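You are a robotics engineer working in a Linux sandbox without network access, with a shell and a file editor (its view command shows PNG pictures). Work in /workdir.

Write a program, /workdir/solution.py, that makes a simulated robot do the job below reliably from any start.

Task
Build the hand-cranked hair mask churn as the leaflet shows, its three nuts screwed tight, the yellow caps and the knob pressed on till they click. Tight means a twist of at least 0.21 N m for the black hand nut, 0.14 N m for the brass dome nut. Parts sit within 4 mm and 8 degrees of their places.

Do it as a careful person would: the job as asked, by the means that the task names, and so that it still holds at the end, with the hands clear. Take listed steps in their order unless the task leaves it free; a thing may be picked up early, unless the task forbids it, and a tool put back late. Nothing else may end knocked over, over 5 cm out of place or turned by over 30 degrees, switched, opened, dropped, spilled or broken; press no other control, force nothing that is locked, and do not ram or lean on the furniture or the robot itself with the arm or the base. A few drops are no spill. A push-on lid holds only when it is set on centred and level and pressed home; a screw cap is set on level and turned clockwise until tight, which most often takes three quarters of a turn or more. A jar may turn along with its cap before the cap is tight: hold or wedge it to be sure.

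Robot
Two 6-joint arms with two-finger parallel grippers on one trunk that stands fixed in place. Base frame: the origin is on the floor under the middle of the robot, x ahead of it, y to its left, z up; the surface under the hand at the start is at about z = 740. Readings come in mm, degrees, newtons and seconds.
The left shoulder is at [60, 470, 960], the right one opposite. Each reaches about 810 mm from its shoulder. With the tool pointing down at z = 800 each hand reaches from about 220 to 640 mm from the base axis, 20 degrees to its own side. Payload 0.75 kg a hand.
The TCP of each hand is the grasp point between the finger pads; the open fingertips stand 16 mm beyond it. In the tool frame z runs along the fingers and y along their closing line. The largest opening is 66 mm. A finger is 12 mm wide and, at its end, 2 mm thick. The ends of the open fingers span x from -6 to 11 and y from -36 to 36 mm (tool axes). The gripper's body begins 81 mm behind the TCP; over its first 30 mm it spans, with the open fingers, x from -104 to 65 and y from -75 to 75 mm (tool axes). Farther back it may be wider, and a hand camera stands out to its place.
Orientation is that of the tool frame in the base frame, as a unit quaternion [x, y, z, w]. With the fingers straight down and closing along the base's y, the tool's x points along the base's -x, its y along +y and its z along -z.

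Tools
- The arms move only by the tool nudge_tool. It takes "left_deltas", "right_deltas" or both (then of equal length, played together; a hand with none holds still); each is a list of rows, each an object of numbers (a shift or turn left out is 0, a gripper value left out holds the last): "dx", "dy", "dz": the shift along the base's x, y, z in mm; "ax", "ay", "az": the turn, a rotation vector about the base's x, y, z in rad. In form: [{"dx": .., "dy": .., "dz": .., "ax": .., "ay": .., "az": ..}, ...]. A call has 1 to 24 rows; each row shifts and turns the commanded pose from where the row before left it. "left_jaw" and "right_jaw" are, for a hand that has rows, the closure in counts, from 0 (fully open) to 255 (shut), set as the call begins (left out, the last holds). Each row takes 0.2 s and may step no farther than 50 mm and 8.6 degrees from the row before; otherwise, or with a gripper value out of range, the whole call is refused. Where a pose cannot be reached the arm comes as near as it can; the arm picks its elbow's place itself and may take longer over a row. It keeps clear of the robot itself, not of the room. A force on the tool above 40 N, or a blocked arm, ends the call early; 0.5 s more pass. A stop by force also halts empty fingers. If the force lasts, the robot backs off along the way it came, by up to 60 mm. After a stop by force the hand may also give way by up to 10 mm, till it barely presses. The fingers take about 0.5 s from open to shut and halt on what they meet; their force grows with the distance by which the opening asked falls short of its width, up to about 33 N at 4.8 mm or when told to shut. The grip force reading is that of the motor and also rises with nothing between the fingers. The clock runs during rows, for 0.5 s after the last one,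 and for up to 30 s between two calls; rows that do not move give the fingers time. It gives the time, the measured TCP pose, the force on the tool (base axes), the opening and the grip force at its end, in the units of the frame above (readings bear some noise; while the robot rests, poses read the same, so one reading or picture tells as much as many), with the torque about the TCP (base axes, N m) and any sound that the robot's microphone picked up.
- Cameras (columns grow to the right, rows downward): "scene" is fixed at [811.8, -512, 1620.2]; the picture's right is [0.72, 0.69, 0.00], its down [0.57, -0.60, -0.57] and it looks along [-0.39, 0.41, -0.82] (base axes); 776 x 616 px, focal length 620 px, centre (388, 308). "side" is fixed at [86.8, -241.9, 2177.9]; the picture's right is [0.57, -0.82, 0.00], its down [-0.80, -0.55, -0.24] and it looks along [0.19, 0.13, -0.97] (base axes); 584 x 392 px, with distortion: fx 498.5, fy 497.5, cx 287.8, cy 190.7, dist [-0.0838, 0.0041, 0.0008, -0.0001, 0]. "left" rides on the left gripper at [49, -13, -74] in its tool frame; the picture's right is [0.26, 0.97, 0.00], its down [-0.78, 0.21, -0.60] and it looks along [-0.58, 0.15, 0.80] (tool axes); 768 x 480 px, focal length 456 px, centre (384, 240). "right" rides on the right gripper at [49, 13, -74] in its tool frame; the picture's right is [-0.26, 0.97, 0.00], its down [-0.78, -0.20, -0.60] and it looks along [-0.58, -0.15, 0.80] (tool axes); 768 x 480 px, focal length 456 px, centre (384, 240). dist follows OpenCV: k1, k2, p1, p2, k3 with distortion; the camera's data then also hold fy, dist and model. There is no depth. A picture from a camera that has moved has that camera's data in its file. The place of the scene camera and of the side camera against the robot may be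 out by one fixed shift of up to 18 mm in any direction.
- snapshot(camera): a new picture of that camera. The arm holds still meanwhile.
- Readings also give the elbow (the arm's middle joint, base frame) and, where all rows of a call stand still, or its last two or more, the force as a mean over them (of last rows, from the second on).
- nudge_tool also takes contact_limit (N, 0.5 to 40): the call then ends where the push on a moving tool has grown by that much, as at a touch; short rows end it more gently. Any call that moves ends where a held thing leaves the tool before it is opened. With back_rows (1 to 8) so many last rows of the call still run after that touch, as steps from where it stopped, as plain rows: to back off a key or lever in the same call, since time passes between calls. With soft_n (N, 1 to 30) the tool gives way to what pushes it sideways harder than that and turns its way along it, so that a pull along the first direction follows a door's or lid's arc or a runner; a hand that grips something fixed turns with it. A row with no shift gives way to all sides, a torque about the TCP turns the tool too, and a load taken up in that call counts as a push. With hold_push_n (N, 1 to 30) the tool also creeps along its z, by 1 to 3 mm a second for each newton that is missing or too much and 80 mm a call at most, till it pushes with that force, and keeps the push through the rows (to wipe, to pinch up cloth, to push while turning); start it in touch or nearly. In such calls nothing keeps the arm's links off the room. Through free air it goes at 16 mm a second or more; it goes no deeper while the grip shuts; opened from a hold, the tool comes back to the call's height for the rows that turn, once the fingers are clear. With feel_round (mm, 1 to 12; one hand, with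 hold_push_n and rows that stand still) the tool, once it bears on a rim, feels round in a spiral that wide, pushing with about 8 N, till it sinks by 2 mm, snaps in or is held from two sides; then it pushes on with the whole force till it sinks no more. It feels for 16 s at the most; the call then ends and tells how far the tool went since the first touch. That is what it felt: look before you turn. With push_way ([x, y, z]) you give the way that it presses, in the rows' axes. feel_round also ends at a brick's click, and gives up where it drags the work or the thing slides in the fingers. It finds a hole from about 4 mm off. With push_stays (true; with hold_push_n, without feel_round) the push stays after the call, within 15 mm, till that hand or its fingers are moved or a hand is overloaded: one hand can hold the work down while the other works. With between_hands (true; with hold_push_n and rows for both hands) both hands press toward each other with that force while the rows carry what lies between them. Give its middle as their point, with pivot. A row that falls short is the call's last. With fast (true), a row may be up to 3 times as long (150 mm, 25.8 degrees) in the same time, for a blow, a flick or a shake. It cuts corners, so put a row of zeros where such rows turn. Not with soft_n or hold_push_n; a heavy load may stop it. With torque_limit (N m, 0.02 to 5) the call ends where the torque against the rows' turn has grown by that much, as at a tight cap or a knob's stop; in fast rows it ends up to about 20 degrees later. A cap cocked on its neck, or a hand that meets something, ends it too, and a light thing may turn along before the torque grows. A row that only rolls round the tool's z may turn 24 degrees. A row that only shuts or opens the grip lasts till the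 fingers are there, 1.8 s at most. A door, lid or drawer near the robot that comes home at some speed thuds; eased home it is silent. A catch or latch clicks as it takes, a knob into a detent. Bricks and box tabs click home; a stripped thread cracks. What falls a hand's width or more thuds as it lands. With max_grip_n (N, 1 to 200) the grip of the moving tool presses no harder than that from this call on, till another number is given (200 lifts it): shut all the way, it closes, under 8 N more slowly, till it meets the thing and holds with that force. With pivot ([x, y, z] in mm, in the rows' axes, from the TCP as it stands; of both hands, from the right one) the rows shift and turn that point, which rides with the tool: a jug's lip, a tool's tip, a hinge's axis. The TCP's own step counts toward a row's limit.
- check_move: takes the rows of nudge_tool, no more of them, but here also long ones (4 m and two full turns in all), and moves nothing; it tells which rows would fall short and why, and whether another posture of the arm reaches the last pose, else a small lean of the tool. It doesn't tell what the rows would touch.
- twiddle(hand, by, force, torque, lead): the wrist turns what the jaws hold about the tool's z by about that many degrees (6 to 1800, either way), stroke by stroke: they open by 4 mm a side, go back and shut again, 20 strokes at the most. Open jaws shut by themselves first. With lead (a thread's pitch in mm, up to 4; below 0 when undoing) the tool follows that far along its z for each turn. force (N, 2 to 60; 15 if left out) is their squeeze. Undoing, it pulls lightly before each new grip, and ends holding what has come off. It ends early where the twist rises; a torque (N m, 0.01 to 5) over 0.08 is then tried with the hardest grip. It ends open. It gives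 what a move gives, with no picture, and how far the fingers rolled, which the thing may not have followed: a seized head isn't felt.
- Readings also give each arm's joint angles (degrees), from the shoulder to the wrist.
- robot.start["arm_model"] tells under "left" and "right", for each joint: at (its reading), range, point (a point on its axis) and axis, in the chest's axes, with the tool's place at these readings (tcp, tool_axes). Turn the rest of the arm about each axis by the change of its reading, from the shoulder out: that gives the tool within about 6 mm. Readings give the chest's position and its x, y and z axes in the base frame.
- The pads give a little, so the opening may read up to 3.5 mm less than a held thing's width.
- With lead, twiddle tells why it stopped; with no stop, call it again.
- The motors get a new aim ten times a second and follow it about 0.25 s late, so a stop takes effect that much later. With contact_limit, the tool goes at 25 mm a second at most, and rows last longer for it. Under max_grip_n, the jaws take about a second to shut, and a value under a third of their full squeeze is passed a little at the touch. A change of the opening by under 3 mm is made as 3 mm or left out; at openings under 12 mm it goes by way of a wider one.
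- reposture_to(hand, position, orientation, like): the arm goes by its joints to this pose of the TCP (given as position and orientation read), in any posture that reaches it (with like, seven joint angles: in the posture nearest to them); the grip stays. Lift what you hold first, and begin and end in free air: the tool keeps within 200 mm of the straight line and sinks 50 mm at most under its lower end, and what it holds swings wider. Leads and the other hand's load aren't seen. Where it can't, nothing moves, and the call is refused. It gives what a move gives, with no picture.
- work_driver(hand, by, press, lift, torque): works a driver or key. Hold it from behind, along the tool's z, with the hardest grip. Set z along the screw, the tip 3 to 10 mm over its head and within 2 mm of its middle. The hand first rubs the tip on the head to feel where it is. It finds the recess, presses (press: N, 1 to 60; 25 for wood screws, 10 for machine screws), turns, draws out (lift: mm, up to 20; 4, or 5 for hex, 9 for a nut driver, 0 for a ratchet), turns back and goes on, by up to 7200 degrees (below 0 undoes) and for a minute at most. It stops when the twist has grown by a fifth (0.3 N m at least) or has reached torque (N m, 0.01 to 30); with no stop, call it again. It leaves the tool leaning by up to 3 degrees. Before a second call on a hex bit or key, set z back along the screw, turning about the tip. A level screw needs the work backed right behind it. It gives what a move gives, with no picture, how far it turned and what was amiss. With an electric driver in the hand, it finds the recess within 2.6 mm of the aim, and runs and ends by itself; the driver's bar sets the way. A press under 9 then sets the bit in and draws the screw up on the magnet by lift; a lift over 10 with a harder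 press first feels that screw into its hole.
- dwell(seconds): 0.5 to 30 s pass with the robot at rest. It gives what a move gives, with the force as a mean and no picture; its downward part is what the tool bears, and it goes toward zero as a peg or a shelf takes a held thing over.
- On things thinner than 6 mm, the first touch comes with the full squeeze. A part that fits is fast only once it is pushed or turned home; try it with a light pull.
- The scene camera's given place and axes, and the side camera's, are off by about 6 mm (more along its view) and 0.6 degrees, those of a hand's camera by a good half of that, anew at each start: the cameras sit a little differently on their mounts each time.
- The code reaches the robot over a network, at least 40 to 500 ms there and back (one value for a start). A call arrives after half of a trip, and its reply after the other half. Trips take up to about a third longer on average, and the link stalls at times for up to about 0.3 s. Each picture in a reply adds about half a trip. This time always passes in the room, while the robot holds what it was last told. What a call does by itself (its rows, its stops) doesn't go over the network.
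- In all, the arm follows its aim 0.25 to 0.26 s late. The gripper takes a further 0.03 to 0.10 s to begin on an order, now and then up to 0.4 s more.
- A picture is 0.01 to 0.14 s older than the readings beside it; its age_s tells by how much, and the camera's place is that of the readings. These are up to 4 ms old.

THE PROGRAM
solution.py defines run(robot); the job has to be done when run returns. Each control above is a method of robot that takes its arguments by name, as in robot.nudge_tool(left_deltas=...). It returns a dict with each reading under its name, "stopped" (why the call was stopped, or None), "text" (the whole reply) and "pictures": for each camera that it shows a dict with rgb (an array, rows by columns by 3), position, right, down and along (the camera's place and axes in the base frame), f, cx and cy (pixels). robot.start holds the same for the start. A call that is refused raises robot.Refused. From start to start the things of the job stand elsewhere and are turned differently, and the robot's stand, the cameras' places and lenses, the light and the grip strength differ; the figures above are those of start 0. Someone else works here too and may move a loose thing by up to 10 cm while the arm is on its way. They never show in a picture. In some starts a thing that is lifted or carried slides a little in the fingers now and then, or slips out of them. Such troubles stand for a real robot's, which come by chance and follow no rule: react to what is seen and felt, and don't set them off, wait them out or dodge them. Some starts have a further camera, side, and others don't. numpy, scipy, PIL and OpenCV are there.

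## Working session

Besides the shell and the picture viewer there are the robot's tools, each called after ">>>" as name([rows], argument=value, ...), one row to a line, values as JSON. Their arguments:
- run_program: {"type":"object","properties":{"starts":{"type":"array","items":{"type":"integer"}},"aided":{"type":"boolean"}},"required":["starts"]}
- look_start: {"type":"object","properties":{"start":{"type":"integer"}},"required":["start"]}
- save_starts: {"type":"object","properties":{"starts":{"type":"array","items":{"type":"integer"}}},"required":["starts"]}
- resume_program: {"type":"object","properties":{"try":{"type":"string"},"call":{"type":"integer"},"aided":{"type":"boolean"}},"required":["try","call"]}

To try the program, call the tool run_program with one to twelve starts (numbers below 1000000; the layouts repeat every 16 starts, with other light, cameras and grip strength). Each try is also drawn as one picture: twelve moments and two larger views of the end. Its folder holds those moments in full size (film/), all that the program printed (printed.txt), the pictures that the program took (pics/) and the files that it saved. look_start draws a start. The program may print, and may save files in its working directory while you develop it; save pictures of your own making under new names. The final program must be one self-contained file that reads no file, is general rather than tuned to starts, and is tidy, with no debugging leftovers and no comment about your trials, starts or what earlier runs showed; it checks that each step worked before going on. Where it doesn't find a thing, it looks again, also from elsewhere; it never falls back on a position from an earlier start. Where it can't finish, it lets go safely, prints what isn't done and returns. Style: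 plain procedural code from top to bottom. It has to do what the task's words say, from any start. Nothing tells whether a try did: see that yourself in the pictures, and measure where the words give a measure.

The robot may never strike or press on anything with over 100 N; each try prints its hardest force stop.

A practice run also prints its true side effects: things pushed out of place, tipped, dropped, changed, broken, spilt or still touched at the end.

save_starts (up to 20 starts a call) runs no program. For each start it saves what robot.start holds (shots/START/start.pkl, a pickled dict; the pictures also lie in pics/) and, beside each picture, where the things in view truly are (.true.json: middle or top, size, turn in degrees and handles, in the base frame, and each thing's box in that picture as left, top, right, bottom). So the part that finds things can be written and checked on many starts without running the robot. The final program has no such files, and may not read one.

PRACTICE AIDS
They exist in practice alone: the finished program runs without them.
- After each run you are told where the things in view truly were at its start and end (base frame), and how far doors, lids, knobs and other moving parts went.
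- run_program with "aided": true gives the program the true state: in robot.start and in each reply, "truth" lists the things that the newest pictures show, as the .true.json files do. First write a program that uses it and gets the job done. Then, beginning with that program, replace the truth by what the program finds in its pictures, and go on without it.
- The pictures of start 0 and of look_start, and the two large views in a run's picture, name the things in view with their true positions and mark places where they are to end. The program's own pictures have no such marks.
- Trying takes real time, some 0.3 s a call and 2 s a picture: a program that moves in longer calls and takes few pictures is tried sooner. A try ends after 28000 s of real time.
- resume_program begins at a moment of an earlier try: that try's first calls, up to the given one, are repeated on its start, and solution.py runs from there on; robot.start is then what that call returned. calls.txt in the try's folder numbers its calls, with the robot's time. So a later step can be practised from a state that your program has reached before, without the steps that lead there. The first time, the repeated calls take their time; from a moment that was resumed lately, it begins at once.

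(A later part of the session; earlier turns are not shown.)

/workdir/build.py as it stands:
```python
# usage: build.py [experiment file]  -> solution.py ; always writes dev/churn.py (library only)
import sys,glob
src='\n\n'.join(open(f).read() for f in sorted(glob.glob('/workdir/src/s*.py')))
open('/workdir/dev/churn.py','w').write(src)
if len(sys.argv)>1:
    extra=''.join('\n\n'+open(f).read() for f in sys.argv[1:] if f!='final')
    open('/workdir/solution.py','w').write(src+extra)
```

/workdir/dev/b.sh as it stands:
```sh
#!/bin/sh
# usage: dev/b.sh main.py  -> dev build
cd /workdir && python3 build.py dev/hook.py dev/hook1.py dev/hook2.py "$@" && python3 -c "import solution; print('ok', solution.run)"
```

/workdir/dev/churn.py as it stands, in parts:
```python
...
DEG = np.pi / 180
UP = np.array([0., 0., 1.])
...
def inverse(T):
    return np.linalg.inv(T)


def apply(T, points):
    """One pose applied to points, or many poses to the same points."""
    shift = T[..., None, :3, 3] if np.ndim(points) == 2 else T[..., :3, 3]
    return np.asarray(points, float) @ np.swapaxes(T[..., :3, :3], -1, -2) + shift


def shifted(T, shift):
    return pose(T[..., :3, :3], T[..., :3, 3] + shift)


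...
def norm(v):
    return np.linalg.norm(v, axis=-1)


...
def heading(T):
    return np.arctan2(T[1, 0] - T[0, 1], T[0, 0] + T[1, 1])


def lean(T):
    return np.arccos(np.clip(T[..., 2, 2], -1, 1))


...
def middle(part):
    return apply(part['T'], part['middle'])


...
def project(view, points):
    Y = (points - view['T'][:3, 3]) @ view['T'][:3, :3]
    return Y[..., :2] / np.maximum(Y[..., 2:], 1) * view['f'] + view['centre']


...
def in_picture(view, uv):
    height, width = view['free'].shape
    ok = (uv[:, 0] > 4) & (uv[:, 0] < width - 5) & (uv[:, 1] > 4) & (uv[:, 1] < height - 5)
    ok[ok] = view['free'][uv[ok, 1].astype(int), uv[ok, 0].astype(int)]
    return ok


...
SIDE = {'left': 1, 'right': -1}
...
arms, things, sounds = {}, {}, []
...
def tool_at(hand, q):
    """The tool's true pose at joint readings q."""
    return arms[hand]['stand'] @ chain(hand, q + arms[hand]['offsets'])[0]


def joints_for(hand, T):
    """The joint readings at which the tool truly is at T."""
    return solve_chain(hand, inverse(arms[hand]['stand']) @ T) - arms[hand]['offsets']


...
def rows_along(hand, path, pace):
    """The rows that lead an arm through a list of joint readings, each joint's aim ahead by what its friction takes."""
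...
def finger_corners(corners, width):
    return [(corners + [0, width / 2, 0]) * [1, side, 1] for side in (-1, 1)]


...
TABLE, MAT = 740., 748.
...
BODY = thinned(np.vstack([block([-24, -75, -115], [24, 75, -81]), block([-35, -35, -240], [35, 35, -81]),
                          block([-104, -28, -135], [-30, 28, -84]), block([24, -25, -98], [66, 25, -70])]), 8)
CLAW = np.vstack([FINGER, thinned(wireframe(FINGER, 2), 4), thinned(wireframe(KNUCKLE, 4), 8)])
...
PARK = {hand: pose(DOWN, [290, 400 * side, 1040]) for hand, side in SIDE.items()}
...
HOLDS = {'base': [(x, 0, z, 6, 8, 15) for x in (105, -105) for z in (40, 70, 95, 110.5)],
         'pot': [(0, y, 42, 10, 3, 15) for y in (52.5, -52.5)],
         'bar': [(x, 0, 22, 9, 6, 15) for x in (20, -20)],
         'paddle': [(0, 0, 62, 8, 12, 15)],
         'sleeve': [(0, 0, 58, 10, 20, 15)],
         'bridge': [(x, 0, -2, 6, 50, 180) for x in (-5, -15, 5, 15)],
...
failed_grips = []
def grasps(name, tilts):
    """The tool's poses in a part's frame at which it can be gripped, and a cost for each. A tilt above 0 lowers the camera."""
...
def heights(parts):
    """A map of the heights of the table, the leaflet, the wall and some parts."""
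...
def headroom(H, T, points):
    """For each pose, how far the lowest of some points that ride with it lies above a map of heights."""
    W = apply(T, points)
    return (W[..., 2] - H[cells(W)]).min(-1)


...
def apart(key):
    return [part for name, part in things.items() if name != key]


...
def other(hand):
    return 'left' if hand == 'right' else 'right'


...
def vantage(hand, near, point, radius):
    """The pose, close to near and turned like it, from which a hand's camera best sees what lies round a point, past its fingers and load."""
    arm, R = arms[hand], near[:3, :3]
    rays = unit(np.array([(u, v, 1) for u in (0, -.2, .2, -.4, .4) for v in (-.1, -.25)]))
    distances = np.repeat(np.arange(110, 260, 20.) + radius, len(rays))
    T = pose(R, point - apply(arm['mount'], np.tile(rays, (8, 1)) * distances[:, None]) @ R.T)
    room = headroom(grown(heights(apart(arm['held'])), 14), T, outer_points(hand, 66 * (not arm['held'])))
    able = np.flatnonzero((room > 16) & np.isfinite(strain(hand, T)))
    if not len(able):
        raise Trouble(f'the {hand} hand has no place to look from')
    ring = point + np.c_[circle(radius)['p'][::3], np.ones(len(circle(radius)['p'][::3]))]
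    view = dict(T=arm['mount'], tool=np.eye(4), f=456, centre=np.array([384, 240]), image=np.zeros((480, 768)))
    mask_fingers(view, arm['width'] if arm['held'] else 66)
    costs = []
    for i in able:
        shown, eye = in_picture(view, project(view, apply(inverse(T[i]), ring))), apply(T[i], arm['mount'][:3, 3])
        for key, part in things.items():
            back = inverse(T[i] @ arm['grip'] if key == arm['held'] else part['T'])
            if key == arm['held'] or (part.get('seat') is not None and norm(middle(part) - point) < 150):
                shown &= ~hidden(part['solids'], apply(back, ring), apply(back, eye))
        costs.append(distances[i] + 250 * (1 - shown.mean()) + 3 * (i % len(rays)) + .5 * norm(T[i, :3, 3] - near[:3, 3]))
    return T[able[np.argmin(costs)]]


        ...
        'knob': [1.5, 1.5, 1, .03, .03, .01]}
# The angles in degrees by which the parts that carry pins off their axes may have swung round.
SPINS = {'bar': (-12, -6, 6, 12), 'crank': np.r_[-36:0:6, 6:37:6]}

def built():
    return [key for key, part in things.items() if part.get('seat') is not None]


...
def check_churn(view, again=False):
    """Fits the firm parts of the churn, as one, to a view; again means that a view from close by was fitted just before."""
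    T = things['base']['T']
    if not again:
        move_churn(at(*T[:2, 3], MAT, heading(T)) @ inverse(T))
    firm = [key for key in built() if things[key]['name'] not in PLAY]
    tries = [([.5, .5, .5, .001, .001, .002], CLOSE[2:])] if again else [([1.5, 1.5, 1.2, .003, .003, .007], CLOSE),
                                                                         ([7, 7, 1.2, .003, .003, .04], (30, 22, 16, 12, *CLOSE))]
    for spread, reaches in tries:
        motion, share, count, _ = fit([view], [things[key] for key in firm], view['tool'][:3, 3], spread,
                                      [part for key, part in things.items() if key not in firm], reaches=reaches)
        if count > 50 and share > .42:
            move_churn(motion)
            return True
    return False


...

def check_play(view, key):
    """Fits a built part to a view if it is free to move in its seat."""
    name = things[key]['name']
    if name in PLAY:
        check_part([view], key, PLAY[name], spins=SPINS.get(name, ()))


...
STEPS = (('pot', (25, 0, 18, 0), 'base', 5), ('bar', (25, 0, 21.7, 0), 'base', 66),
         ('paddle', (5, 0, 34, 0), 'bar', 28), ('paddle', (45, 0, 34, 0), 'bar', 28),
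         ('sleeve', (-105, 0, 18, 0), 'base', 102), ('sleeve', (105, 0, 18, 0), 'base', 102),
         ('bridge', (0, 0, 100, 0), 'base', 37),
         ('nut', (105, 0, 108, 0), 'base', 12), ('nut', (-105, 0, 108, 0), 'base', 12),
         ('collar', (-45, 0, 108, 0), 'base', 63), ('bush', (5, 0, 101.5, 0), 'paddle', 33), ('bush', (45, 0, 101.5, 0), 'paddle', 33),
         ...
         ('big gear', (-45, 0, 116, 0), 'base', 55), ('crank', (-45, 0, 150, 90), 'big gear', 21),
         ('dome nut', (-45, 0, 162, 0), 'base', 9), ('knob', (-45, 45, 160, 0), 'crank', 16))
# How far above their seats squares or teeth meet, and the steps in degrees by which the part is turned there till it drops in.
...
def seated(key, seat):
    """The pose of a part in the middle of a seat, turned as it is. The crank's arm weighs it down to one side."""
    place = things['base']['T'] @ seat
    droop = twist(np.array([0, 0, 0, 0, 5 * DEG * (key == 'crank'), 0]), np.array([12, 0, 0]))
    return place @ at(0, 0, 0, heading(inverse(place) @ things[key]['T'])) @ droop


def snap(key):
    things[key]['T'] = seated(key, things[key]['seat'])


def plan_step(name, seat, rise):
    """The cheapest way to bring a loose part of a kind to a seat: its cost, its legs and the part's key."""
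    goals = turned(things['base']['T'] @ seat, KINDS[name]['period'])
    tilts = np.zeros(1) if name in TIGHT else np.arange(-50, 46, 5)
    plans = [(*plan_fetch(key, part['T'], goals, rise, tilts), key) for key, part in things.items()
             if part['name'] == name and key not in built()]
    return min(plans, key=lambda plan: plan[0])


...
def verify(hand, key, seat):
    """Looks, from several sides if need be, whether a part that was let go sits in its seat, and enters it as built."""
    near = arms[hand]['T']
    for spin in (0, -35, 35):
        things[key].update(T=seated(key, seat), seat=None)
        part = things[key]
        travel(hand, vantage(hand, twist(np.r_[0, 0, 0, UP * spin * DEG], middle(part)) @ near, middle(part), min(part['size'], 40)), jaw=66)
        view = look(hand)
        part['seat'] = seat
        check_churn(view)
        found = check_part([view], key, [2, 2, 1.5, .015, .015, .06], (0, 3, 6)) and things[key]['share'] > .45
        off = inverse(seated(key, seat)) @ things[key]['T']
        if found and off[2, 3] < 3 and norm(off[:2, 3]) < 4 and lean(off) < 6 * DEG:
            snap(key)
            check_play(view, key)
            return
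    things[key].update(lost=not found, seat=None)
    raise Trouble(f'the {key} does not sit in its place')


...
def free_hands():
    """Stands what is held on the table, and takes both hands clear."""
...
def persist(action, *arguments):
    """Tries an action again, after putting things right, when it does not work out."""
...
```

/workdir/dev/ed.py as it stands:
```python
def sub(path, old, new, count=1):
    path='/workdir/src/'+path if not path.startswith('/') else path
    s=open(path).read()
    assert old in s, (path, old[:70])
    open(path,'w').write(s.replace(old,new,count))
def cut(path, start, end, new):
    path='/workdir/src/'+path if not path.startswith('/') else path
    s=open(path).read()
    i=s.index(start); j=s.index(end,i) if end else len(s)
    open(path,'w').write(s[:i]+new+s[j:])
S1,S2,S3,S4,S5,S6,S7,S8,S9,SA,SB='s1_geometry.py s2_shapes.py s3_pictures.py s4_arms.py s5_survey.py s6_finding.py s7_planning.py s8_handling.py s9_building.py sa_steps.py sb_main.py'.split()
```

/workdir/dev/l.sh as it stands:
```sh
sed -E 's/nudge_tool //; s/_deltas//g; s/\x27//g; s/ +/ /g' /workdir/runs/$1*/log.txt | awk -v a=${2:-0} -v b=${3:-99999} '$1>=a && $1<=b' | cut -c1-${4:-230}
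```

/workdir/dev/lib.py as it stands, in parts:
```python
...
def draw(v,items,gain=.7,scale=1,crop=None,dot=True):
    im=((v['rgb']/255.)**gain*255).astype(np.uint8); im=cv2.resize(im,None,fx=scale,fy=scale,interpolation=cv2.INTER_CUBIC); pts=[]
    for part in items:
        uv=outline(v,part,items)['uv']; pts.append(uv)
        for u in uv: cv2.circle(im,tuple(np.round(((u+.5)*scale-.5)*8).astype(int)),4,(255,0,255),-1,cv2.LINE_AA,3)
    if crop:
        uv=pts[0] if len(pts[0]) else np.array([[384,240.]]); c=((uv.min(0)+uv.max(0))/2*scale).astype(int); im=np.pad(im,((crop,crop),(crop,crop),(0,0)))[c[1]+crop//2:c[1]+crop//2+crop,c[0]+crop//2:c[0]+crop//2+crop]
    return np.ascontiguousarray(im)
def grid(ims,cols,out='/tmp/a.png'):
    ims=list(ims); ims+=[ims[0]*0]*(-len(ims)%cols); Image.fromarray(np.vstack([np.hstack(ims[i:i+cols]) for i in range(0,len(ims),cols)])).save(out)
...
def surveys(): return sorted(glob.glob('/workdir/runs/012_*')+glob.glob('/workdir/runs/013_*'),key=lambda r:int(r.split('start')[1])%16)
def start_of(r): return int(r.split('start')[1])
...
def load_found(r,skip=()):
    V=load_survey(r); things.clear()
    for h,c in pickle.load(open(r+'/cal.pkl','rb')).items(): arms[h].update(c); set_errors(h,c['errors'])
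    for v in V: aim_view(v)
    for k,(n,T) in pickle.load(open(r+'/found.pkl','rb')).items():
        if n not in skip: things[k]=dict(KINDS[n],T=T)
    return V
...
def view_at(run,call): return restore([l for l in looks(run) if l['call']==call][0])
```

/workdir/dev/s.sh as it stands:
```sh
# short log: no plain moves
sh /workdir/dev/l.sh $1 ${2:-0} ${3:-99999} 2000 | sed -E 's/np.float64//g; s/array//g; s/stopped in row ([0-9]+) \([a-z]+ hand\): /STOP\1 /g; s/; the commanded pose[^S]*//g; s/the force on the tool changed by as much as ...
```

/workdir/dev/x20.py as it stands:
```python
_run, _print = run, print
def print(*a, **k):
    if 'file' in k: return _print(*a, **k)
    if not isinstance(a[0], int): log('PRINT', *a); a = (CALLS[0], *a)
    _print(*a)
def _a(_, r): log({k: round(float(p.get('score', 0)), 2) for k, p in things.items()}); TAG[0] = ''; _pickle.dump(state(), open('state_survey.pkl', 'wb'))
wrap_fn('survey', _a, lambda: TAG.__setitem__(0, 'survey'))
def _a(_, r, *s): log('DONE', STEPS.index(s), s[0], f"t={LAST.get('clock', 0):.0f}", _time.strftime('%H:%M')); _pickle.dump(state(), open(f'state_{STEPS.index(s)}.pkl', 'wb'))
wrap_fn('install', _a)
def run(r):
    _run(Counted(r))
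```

View /tmp/a.png

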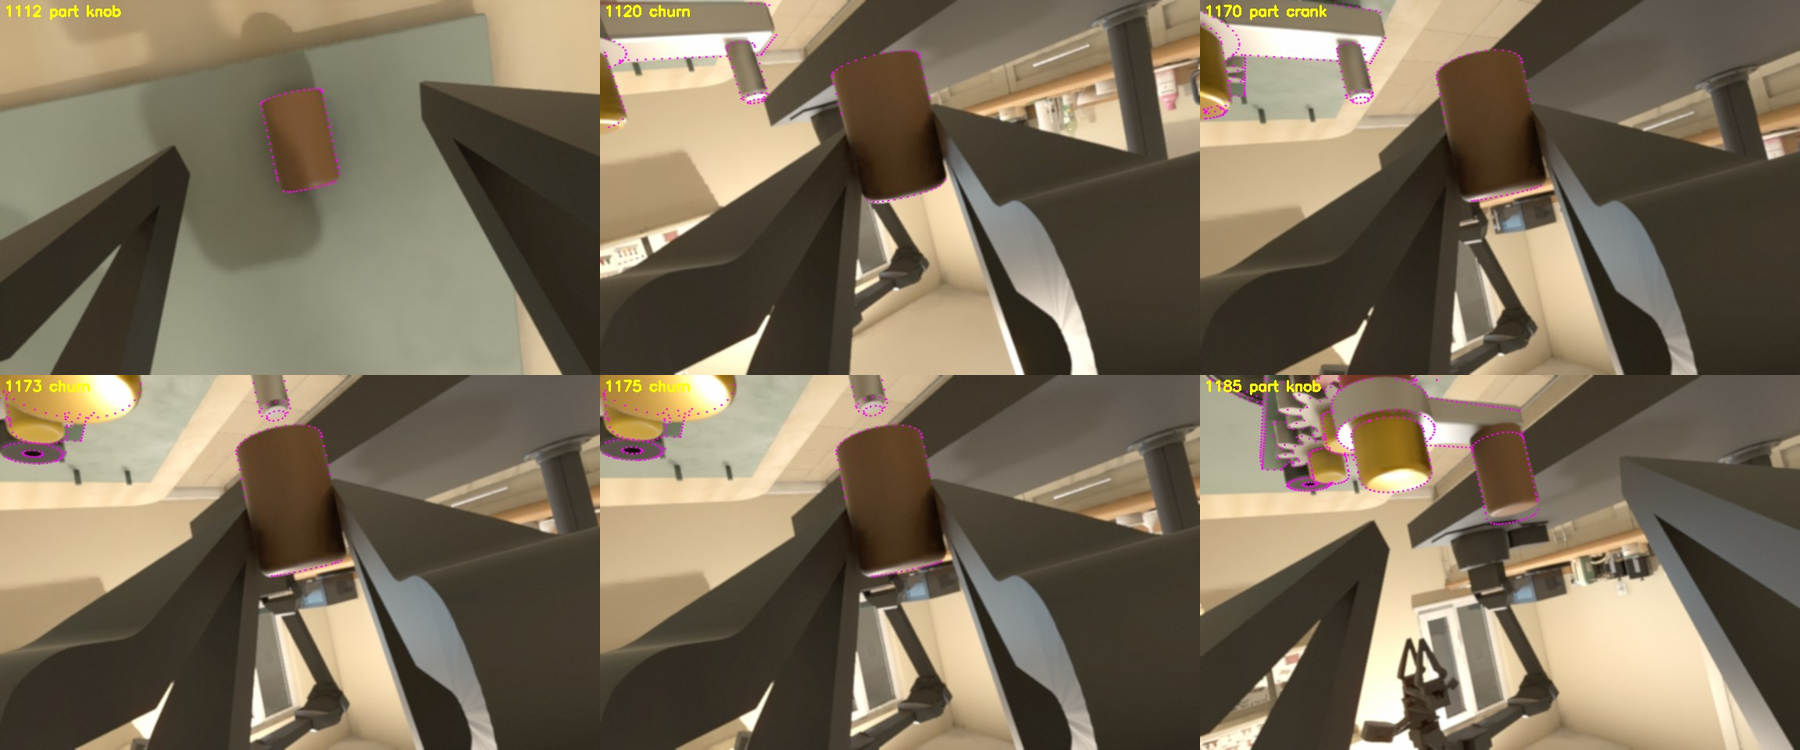

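```bash
cd /workdir; for r in 033_start5 033_start12; do sh dev/s.sh $r 0 9999 200 | awk '/aimed (cap|knob)/{p=1} p&&/aimed|lower|bear|heard|shifted|verify/{print} /verify/{p=0}' | grep -v -E "lower 10 False" | cut -c1-150 | tail -22; done
```

```text
1198 aimed knob right [-0.1 0.6 23.6] mine [-41.2 45.5 199.4] yaw -108.3 tilt 0.6 | host mine [-43.6 19.4 163. ] yaw 86.3 tilt 0.6 true [-47.4 18.7 16
1210 aimed knob right [-0. -0.4 23.9] mine [-42.5 44.9 199.7] yaw -109.1 tilt 0.6 | host mine [-43.5 19.6 163. ] yaw 85.8 tilt 0.7 true [-46.4 18.8 16
1221 aimed knob right [ 0.4 0.3 25.2] mine [-41. 47.2 200.7] yaw -108.9 tilt 1.3 | host mine [-43.5 19.9 163. ] yaw 85.7 tilt 1.1 true [-45.4 18.9 162
1233 aimed knob right [-0.1 0.2 23.9] mine [-39.8 46.6 199.2] yaw -110.1 tilt 1.7 | host mine [-43.2 20.1 163. ] yaw 84.9 tilt 1.6 true [-45.4 18.9 16
1244 aimed knob right [ 0.3 0.2 25.4] mine [-42.1 47.3 200.6] yaw -110.2 tilt 2.0 | host mine [-43.2 20.2 163. ] yaw 84.8 tilt 1.8 true [-45.4 18.9 16
1256 lower -1 True [0.3 0.6 0. ] [-3.8 -3.6 3.3]
1277 aimed knob right [-0.3 0.5 23.5] mine [-41.2 46.3 198.7] yaw 129.8 tilt 1.9 | host mine [-42.9 20. 163. ] yaw 85.0 tilt 1.8 true [-44.4 18.9 162.
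1287 aimed knob right [-0.4 0.4 22.2] mine [-41.4 45.9 197.2] yaw 132.3 tilt 2.5 | host mine [-42.8 19.2 163. ] yaw 86.6 tilt 2.3 true [-44.4 18.9 162
1297 aimed knob right [-0.1 -0.1 23.4] mine [-41.8 47.4 198.2] yaw 131.0 tilt 2.5 | host mine [-43. 19.1 163. ] yaw 85.7 tilt 2.6 true [-44.4 18.9 162
1307 aimed knob right [-0.6 0.6 22.6] mine [-43. 45. 197.5] yaw 134.8 tilt 2.7 | host mine [-44.3 19.2 163.1] yaw 89.6 tilt 2.6 true [-44.4 18.9 162. 
1319 aimed knob right [-0.3 0.5 22.3] mine [-43.9 44.9 197.4] yaw 133.4 tilt 2.3 | host mine [-43.9 19. 163.1] yaw 88.0 tilt 2.4 true [-43.4 19. 162. 
1329 aimed knob right [-0.1 0.2 23.1] mine [-42. 47. 198.1] yaw 132.7 tilt 2.4 | host mine [-43.7 19. 163.1] yaw 87.7 tilt 2.4 true [-43.4 19. 163. ] 
1332 lower 10 True [-1. -1.1 9.8] [0.2 0.9 2.8]
1334 lower 0.5 False [-3.5 -3.5 6.1] [-0.2 2.1 9.1]
1342 lower -1 False [-0.3 -0.5 2.7] [-3. -1.3 12.8]
1362 aimed knob right [ 0.5 0.3 24.4] mine [-39.8 47.1 199.4] yaw 24.5 tilt 2.5 | host mine [-42.5 19.2 163.1] yaw 84.5 tilt 2.4 true [-41.4 19.2 163.
1364 lower 10 True [ 0.3 -0.3 7.7] [-1.1 -2.2 0.8]
1365 lower 0.5 True [ 0.6 -0.4 0. ] [0.7 2. 4.1]
1366 {right: 10} t=2553 r p=[ 414.1 -110.6 927.2] F=[ 5. 4. 23.6] w=20.1 g=33.4 heard: snap
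1366 bear 24 [-42.9 46.6 152.2] [ 5. 4. 23.6]
1369 shifted [ 0.5 -0.4 -1.3]
1374 verify knob 0.66 mine [-44. 47.2 176. ] yaw 30.0 tilt 0.0
837 aimed cap right [ 0.1 -0.3 17. ] mine [ 3.9 -1.2 153. ] yaw -103.8 tilt 0.8 true [-387. -41. -1.] yaw -41.0 tilt 0 z [-8. 6.] | host mine [ 4.3 -0
839 lower 2 True [0.1 0.9 2.8] [-2. -1.4 0.7]
840 lower 0.5 True [-0.9 1.2 0.4] [-0.5 -0.6 2. ]
841 {right: 13} t=1581 r p=[459.5 -32.3 893.3] F=[ 6.3 6.7 26.4] w=16.8 g=33.3 heard: snap
841 bear 24 [ 3.8 0.6 126.7] [ 6.3 6.7 26.4]
847 verify cap 0.68 mine [ 4.4 0.7 136. ] yaw -103.8 tilt 0.0 true [-387. -41. -1.] yaw -41.0 tilt 0 z [-8. 6.]
866 aimed cap 2 right [ 0.2 0.4 16.9] mine [ 44.7 -1.5 152.9] yaw -117.5 tilt 0.3 true [ 45. -1. 153.] yaw -70.0 tilt 1 z [146. 160.] | host mine [44.
869 lower 2 True [-0.3 0.1 -0.2] [-2.5 -3.4 3.3]
869 lower 0.5 True [-0.3 0.1 -0.2] [-2.5 -3.4 3.3]
870 {right: 14} t=1637 r p=[458. 5.7 892.8] F=[ 6.7 5.7 27.6] w=16.8 g=32.8 heard: snap
870 bear 24 [ 43.4 0.4 127.6] [ 6.7 5.7 27.6]
875 verify cap 2 0.66 mine [ 44.4 0.5 136. ] yaw -117.3 tilt 0.1 true [ 45. 0. 135.] yaw -70.0 tilt 0 z [128. 143.]
1175 aimed knob right [-0.5 0.2 25.6] mine [-46.1 44.2 201.5] yaw 90.6 tilt 0.7 | host mine [-45.3 18.9 163. ] yaw 91.0 tilt 0.3 true [-45.7 19.4 163.
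1177 lower 10 True [ 0.5 0.8 10.2] [1. 0.1 1.9]
1178 lower 0.5 True [1.3 1.1 1.3] [0.5 0.5 2.2]
1179 {right: 10} t=2232 r p=[ 407.9 -133.4 928.4] F=[ 5. 3.7 22.2] w=21.0 g=33.1 heard: snap
1179 bear 24 [-47.6 46.9 154.8] [ 5. 3.7 22.2]
1180 shifted [ 0.8 0.6 -1.1]
1185 verify knob 0.41 mine [-44. 46.9 176. ] yaw 89.7 tilt 0.2
```

```bash
cd /workdir; export OMP_NUM_THREADS=1; cat > /tmp/e.py <<'E'
import sys; sys.path.insert(0,'/workdir/dev')
from ed import *
sub(SA,"np.arange(-50, 46, 5)","np.arange(-50, 51, 5)")
sub(SA,"('knob', (-45, 45, 160, 0), 'crank', 16)","('knob', (-45, 45, 159, 0), 'crank', 17)")
sub(SA,"[2, 2, 1.5, .015, .015, .06], (0, 3, 6))","[2, 2, 1.5, .015, .015, .06], (0, -2.5, 3, 6))")
sub(SA,'''            check_play(view, key)
            return''','''            for movable in {key, *SPINS} & {*built()}:
                check_play(view, movable)
            return''')
sub(S8,"if count > 50 and share > .42:","if count > 25 and share > .42:")
sub(S7,'''        costs.append(distances[i] + 250 * (1 - shown.mean()) + 3''','''        below = in_picture(view, project(view, apply(inverse(T[i]), [[*point[:2], max(point[2] - 50, MAT)]])))[0]
        costs.append(distances[i] + 250 * (1 - shown.mean()) - 70 * below + 3''')
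E
python3 /tmp/e.py; python3 build.py; cat dev/t_find.py
```

```text
from lib import *
import time
def whole(r,verbose=True):
    t0=time.time(); V=load_survey(r); things.clear()
    for h in SIDE: measure_cast(h,[v for v in V if v['hand']==h])
    things['mat']=mat=find_mat(V)
    for names in (['base','bridge'],['pot','bar','big gear','sleeve']):
        find_all(V,names); calibrate(V,[p for p in things.values() if lean(p['T'])<.02],(6,5,4,3,2,2,1.5))
    find_all(V,['knob','bush','cap','dome nut','nut','gear']); find_all(V,['crank','paddle','collar'])
    TR=truth(start_of(r)); s=''
    for n,k in KINDS.items():
        F=of_kind(n)
        if n=='mat': continue
        if len(F)<k['count']: s+=f' MISSING {n}'
        for f in F:
            if f['score']<.55 or verbose: s+=f" [{n} {f['score']:.2f} t{lean(f['T'])/DEG:.0f}]"
        for x in TR:
            if NAME[x['name']]==n and F:
                f=min(F,key=lambda f:norm(middle(f)-x['centre'])); d=middle(f)-x['centre']
                if n=='base': off=d
                ye=wrap(heading(f['T'])/DEG-x['yaw']-180*(n in('base','bridge')),k['period']) if k['period'] and x['tilt']<40 else 0
                if norm(d-off)>4 or abs(lean(f['T'])/DEG-x['tilt'])>5 or abs(ye)>4: s+=f" BAD {n} {(d-off).round(0)} t{lean(f['T'])/DEG:.0f}/{x['tilt']} y{ye:.0f}"
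    print(start_of(r),round(time.time()-t0),s,flush=True)
    pickle.dump({k:(p['name'],p['T']) for k,p in things.items()},open(r+'/found.pkl','wb'))
    pickle.dump({h:{k:arms[h][k] for k in('errors','mount','cast')} for h in SIDE},open(r+'/cal.pkl','wb'))
    return V
if __name__=='__main__':
    for i in sys.argv[1:]: V=whole(surveys()[int(i)],len(sys.argv)==2)
    grid([draw(V[j],list(things.values())) for j in (1,8,11,18)],2)
```

```bash
cd /workdir; export OMP_NUM_THREADS=1; cat > /tmp/e.py <<'E'
import sys; sys.path.insert(0,'/workdir/dev')
from ed import *
cut(S8,"# The angles in degrees by which the parts that carry","\n\ndef built(","")
sub(S8,'''if it is free to move in its seat."""''','''if it is free to move in its seat; the crank may have swung round far."""''')
sub(S8,"spins=SPINS.get(name, ()))","spins=range(-36, 37, 6) if name == 'crank' else ())")
sub(SA,"{key, *SPINS}","{key, 'crank'}")
E
python3 /tmp/e.py; sh dev/b.sh dev/x20.py; sed -n '/^CLOSE/,/^def move_churn/p' src/s8*.py; cat > dev/t_tmp.py <<'E'
from lib import *
import time
v=view_at('033_start5',1062); check_churn(v); snap('crank'); t=time.time(); check_play(v,'crank'); print(time.time()-t, things['crank']['share'], heading(inverse(things['base']['T'])@things['crank']['T'])/DEG, lean(things['crank']['T'])/DEG); a=draw(v,[things['crank']])
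v=view_at('033_start12',1109); check_churn(v); snap('crank'); check_play(v,'crank'); print(things['crank']['share'], heading(inverse(things['base']['T'])@things['crank']['T'])/DEG, lean(things['crank']['T'])/DEG); b=draw(v,[things['crank']])
v=view_at('033_start12',1170); check_churn(v); snap('crank'); check_play(v,'crank'); print(things['crank']['share'], heading(inverse(things['base']['T'])@things['crank']['T'])/DEG, lean(things['crank']['T'])/DEG); c=draw(v,[things['crank']])
v=view_at('033_start12',982); check_churn(v); snap('crank'); check_play(v,'crank'); print(things['crank']['share'], heading(inverse(things['base']['T'])@things['crank']['T'])/DEG, lean(things['crank']['T'])/DEG); d=draw(v,[things['crank']])
grid([a,b,c,d],2)
v=view_at('033_start12',879); arms['right'].update(held='big gear',T=shifted(things['big gear']['T'],UP*40)@grasps('big gear',[10])[0][0])
E
python3 dev/t_tmp.py
```

```text
ok <function run at 0x7f9a26ef7100>
CLOSE = (9, 7, 5, 3, 2, 1.5)
# How far the parts that are free to move in their seats may have shifted and turned there.
PLAY = {'bar': [1.5, 1.5, .1, .003, .003, .04], 'paddle': [1, 1, .1, .012, .012, .05], 'gear': [.7, .7, .1, .01, .01, .07],
        'cap': [.7, .7, .1, .01, .01, .01], 'big gear': [.4, .4, .1, .01, .01, .07], 'crank': [.7, .7, .5, .03, .03, .06],
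        'knob': [1.5, 1.5, 1, .03, .03, .01]}


def built():
    return [key for key, part in things.items() if part.get('seat') is not None]


def move_churn(motion):
0.47983241081237793 0.6730288576252952 100.43382485148832 4.056688970541777
0.7177010651873502 88.76788746284561 4.342494928835804
0.6830199318061049 87.36724961900867 3.4104139848173887Traceback (most recent call last):
  File "/workdir/dev/t_tmp.py", line 6, in <module>
    v=view_at('033_start12',982); check_churn(v); snap('crank'); check_play(v,'crank'); print(things['crank']['share'], heading(inverse(things['base']['T'])@things['crank']['T'])/DEG, lean(things['crank']['T'])/DEG); d=draw(v,[things['crank']])
                                                  ~~~~^^^^^^^^^
  File "/workdir/dev/churn.py", line 1652, in snap
    things[key]['T'] = seated(key, things[key]['seat'])
                       ~~~~~~^^^^^^^^^^^^^^^^^^^^^^^^^^
  File "/workdir/dev/churn.py", line 1646, in seated
    place = things['base']['T'] @ seat
            ~~~~~~~~~~~~~~~~~~~~^~~~~~
ValueError: matmul: Input operand 1 does not have enough dimensions (has 0, gufunc core with signature (n?,k),(k,m?)->(n?,m?) requires 1)
```

View /tmp/a.png

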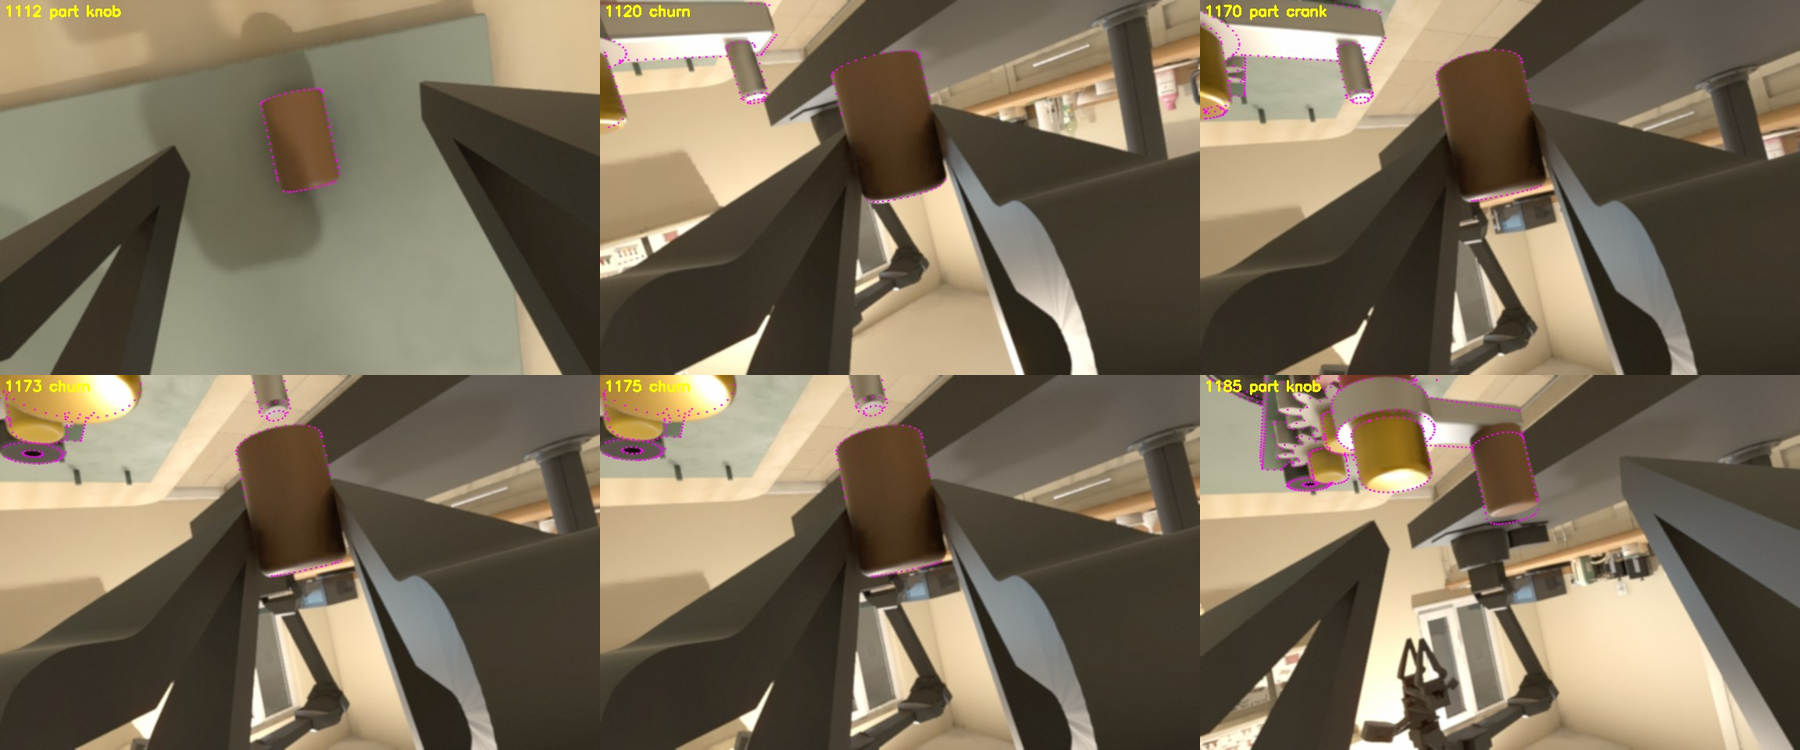

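```bash
cd /workdir; export OMP_NUM_THREADS=1; cat > dev/t_dry.py <<'E'
# whole flow with a perfect mock robot and perfect sight: reports planning dead ends, reach and hand collisions
from lib import *
import time, traceback
OUT=[]; N=dict(rows=0,calls=0,strokes=0); WARN={}
def warn(text,value):
    key=(text,traceback.extract_stack()[-3].name+'<'+'<'.join(f.name for f in traceback.extract_stack()[-4:-7:-1])); WARN[key]=min(WARN.get(key,1e9),value)
def setq(h,q): arms[h].update(q=np.array(q),T=tool_at(h,q))
def follow_(paths,pace=30.,rest=0,touching=False,may_stop=False,jaw=None,**o):
    N['calls']+=1
    for h,path in paths.items():
        rows,_=rows_along(h,path,pace); N['rows']+=len(rows)+rest
        if jaw is not None: arms[h]['width']=jaw
        qs=np.vstack([np.linspace(a,b,int(np.abs(b-a).max()/DEG/2)+2) for a,b in zip([arms[h]['q'],*path],path)]); T=np.array([tool_at(h,q) for q in qs])
        if len(paths)==1:
            H=heights(apart(arms[h]['held'])); r=headroom(H,T,BODY).min()
            if r<3: warn('body',r)
            r=headroom(H,T,np.vstack(finger_corners(CLAW,arms[h]['width']))).min()
            if r<-1 and not arms[h]['held']: warn('claw',r)
            o=arms[other(h)]; d=norm(T[:,None,:3,3]-T[:,None,:3,2]*np.array([0,80,160])[:,None]-apply(o['T'],[0,0,-80])).min()
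            if d<130: warn('hands',d)
        if qs[:,2].min()<12.5*DEG: warn('reach',qs[:,2].min()/DEG)
        if qs[:,4].min()<8*DEG: warn('wrist',qs[:,4].min()/DEG)
        if np.abs(qs[:,3]).max()>130*DEG or np.abs(qs[:,5]).max()>175*DEG: warn('roll',-np.abs(qs[:,[3,5]]).max()/DEG)
        setq(h,path[-1])
    return True
def nearest(h):
    p=apply(arms[h]['T'],[0,0,10]); return min((q for k,q in things.items() if k!='mat'),key=lambda q:norm(apply(q['T'],q['skin'])-p).min()-3*(q['name']=='base'))
def set_jaw_(h,w,**o): N['calls']+=1; arms[h]['width']=w if w else WIDTH[0]
def send_(rows,jaw=None,**o):
    for h in rows: arms[h]['width']=28 if nearest(h)['name']=='nut' else 7
    return True
def roll_(h,to,pace=23,torque_limit=None):
    q=arms[h]['q'].copy(); q[5]=to; setq(h,q)
    if torque_limit==.12: N['strokes']+=1; return N['strokes']%2
    return torque_limit in (None,.15)
def grip_(v):
    a=arms[v['hand']]; things[a['held']]['T']=a['T']@a['grip']; return True
def part_(views,key,*a,**k):
    things[key]['share']=1
    if things[key].get('thread'): things[key]['T']=seated(key,things[key]['thread'][2])
    return True
WIDTH=[0]; _pick=pick; _slide=slide_base
def pick_(key,hand,grasp):
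    WIDTH[0]=HOLDS[things[key]['name']][0][4]-1; OUT.append(f"{key[:3]}:{hand[0].upper()}{np.degrees(np.arctan2(-grasp[2,0],-grasp[2,2])):.0f}"); _pick(key,hand,grasp)
def slide_(goal): OUT.append(f"[{goal[0,3]:.0f},{goal[1,3]:.0f},{np.degrees(heading(goal)):.0f}]"); _slide(goal)
C.follow,C.set_jaw,C.send,C.roll,C.check_grip,C.check_part,C.pick,C.slide_base=follow_,set_jaw_,send_,roll_,grip_,part_,pick_,slide_
C.look=lambda h:dict(hand=h); C.check_churn=lambda *a,**k:True; C.press=lambda h:True; C.refined=lambda *a:dict(share=0); C.bear=lambda *a:0
C.search=lambda key,near:things[key].update(lost=False)
C.print=lambda s:OUT.append('!!'+s)
for i in sys.argv[1:]:
    r=surveys()[int(i)]; load_found(r); things['base']['seat']=np.eye(4); OUT.clear(); WARN.clear(); N.update(rows=0,calls=0); t0=time.time(); failed_grips.clear()
    for h in SIDE: arms[h].update(force=np.zeros(3),held=None,width=66); setq(h,joints_for(h,PARK[h]))
    try:
        persist(centre_base)
        for s in STEPS:
            persist(install,*s)
            for (a,b),v in WARN.items(): OUT.append(f'<<{a} {v:.0f} {b}>>')
            WARN.clear()
        free_hands()
    except Trouble as t: OUT.append('GAVE UP')
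    print(start_of(r)%16,round(time.time()-t0),N,' '.join(OUT),flush=True)
E
cd dev; timeout 500 python3 t_dry.py 0
```

```text
0 169 {'rows': 3932, 'calls': 547, 'strokes': 4} [466,-51,90] pot:L25 [467,-39,90] bar:L20 pad:L30 pad:L-40 <<claw -4 line_up<close_in<pick<pick_>> sle:L10 sle:R10 sle:L10 bri:R15 [471,-23,100] nut:R-5 nut:L-0 nut:R-15 nut:R-0 col:R-30 bus:R25 bus:L-30 gea:R15 gea:R-35 cap:R25 cap:R30 big:R15 cra:R15 [467,-83,90] !!Trouble: the base is not between the fingers. [467,-83,90] !!Trouble: the base is not between the fingers. [467,-83,90] !!Trouble: the base is not between the fingers. [467,-83,90] !!Trouble: the base is not between the fingers. [467,-83,90] !!Trouble: the base is not between the fingers. [467,-83,90] !!Trouble: the base is not between the fingers. GAVE UP
```

```bash
cd /workdir; export OMP_NUM_THREADS=1; python3 - <<'E'
import sys; sys.path.insert(0,'/workdir/dev')
from ed import *
sub('/workdir/dev/t_dry.py',"28 if nearest(h)['name']=='nut' else 7","28 if any(norm(middle(things[k])-arms[h]['T'][:3,3])<25 for k in ('nut','nut 2')) else 7")
E
cd dev; nohup nice python3 t_dry.py 0 1 2 3 4 6 7 8 9 10 11 12 13 14 15 > /tmp/dry.txt 2>&1 &
cd /workdir; python3 -c "import solution"
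```

```text
(no output)
```

>>> run_program(starts=[0,3], aided=true)

```text
start 0: the program ran to its end; ended at 3855 s after 1657 calls; force stops 0; side effects: none; picture: runs/034_start0/film.png
truly, at the start (base frame, mm): churn base middle [493.0, -90.0, 808.0], turned -90.0 degrees; enamel pot middle [550.0, 132.0, 783.0], turned -90.0 degrees; pivot bar middle [575.0, 382.0, 760.0], turned -171.0 degrees; wire paddle middle [428.0, 110.0, 800.0], turned -90.0 degrees; black sleeve middle [408.0, 260.0, 789.0], turned -90.0 degrees; brass bush middle [301.0, 92.0, 755.0], turned -146.0 degrees; small gear middle [595.0, -396.0, 754.0], turned 134.0 degrees; wire paddle middle [417.0, 388.0, 753.0], turned -169.0 degrees; black sleeve middle [343.0, 260.0, 789.0], turned -90.0 degrees; brass bush middle [288.0, 185.0, 751.0], turned -28.0 degrees; small gear middle [486.0, -400.0, 754.0], turned -90.0 degrees; green bridge middle [353.0, -90.0, 791.0], turned -90.0 degrees; steel collar middle [291.0, -276.0, 749.0], turned 91.0 degrees; big gear middle [590.0, -311.0, 770.0], turned 84.0 degrees; crank arm middle [446.0, -306.0, 761.0], turned 177.0 degrees; yellow shaft cap middle [447.0, -510.0, 747.0], turned -101.0 degrees
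truly, at the end (base frame, mm): churn base middle [461.0, -86.0, 808.0], turned -89.0 degrees; enamel pot middle [461.0, -62.0, 801.0], turned -118.0 degrees; pivot bar middle [461.0, -61.0, 790.0], turned 91.0 degrees; wire paddle middle [462.0, -81.0, 834.0], turned -125.0 degrees; black sleeve middle [461.0, -191.0, 807.0], turned -149.0 degrees; brass bush middle [462.0, -80.0, 856.0], turned -118.0 degrees; small gear middle [463.0, -80.0, 870.0], turned -121.0 degrees; wire paddle middle [460.0, -41.0, 834.0], turned -41.0 degrees; black sleeve middle [460.0, 19.0, 807.0], turned -165.0 degrees; brass bush middle [460.0, -41.0, 856.0], turned 93.0 degrees; small gear middle [459.0, -41.0, 870.0], turned -137.0 degrees; green bridge middle [461.0, -86.0, 883.0], turned -89.0 degrees; steel collar middle [462.0, -131.0, 860.0], turned -58.0 degrees; big gear middle [462.0, -131.0, 886.0], turned 47.0 degrees; crank arm middle [448.0, -117.0, 911.0], turned 135.0 degrees; yellow shaft cap middle [463.0, -80.0, 884.0], turned 88.0 degrees
132 Trouble: the bar has slipped out of the left hand.
146 found bar 0.81 [600.9 321.  766.3] tilt 8 was [561.5 268.  840.7]
465 Trouble: the nut is not where it was.
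477 found nut 0.71 [ 431.9 -253.3  755.9] tilt 0 was [ 349.4 -304.   755.8]
1241 Trouble: the knob does not go into its place.
1323 Trouble: the knob does not go into its place.
1397 Trouble: the knob does not go into its place.
1486 Trouble: the knob does not go into its place.
1570 Trouble: the knob does not go into its place.
1647 Trouble: the knob does not go into its place.
1647 Giving up, since the knob does not go into its place. Not built on: knob.

start 3: the program ran to its end; ended at 757 s after 318 calls; force stops 4, the hardest at 43 N; side effects: none; picture: runs/034_start3/film.png
truly, at the start (base frame, mm): churn base middle [566.0, 24.0, 808.0], turned 115.0 degrees; enamel pot middle [600.0, 232.0, 783.0], turned -90.0 degrees; pivot bar middle [650.0, 381.0, 768.0], turned 118.0 degrees; wire paddle middle [462.0, 207.0, 800.0], turned 33.0 degrees; black sleeve middle [458.0, 360.0, 789.0], turned -90.0 degrees; brass bush middle [338.0, 192.0, 748.0], turned 150.0 degrees; small gear middle [618.0, -414.0, 746.0], turned 62.0 degrees; wire paddle middle [567.0, 339.0, 800.0], turned -25.0 degrees; black sleeve middle [393.0, 360.0, 789.0], turned -90.0 degrees; brass bush middle [533.0, 403.0, 755.0], turned -167.0 degrees; small gear middle [449.0, -267.0, 754.0], turned -80.0 degrees; green bridge middle [403.0, 10.0, 791.0], turned -90.0 degrees; steel collar middle [380.0, -141.0, 752.0], turned -11.0 degrees; big gear middle [632.0, -226.0, 770.0], turned -132.0 degrees; crank arm middle [444.0, -191.0, 761.0], turned 78.0 degrees; yellow shaft cap middle [520.0, -385.0, 755.0], turned -46.0 degrees
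truly, at the end (base frame, mm): churn base middle [514.0, 40.0, 808.0], turned 89.0 degrees; enamel pot middle [413.0, 263.0, 783.0], turned -66.0 degrees; pivot bar middle [651.0, 381.0, 768.0], turned 118.0 degrees; wire paddle middle [464.0, 205.0, 800.0], turned 40.0 degrees; black sleeve middle [459.0, 360.0, 789.0], turned -90.0 degrees; brass bush middle [338.0, 192.0, 748.0], turned 149.0 degrees; small gear middle [618.0, -414.0, 746.0], turned 62.0 degrees; wire paddle middle [568.0, 339.0, 800.0], turned -25.0 degrees; black sleeve middle [394.0, 360.0, 789.0], turned -90.0 degrees; brass bush middle [534.0, 403.0, 755.0], turned -167.0 degrees; small gear middle [449.0, -267.0, 754.0], turned -80.0 degrees; green bridge middle [403.0, 10.0, 791.0], turned -90.0 degrees; steel collar middle [380.0, -141.0, 752.0], turned -11.0 degrees; big gear middle [632.0, -226.0, 770.0], turned -132.0 degrees; crank arm middle [444.0, -191.0, 761.0], turned 78.0 degrees; yellow shaft cap middle [520.0, -385.0, 755.0], turned -46.0 degrees
91 Trouble: it is unclear how the pot lies in the fingers.
140 Trouble: the left hand was stopped on its way.
181 Trouble: the left hand was stopped on its way.
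218 Trouble: the left hand was stopped on its way.
260 Trouble: the left hand was stopped on its way.
304 Trouble: the left hand has no place to look from.
304 Giving up, since the left hand has no place to look from. Not built on: pot, bar, paddle, paddle, sleeve, sleeve, bridge, nut, nut, collar, bush, bush, gear, gear, cap, cap, big gear, crank, dome nut, knob.
```

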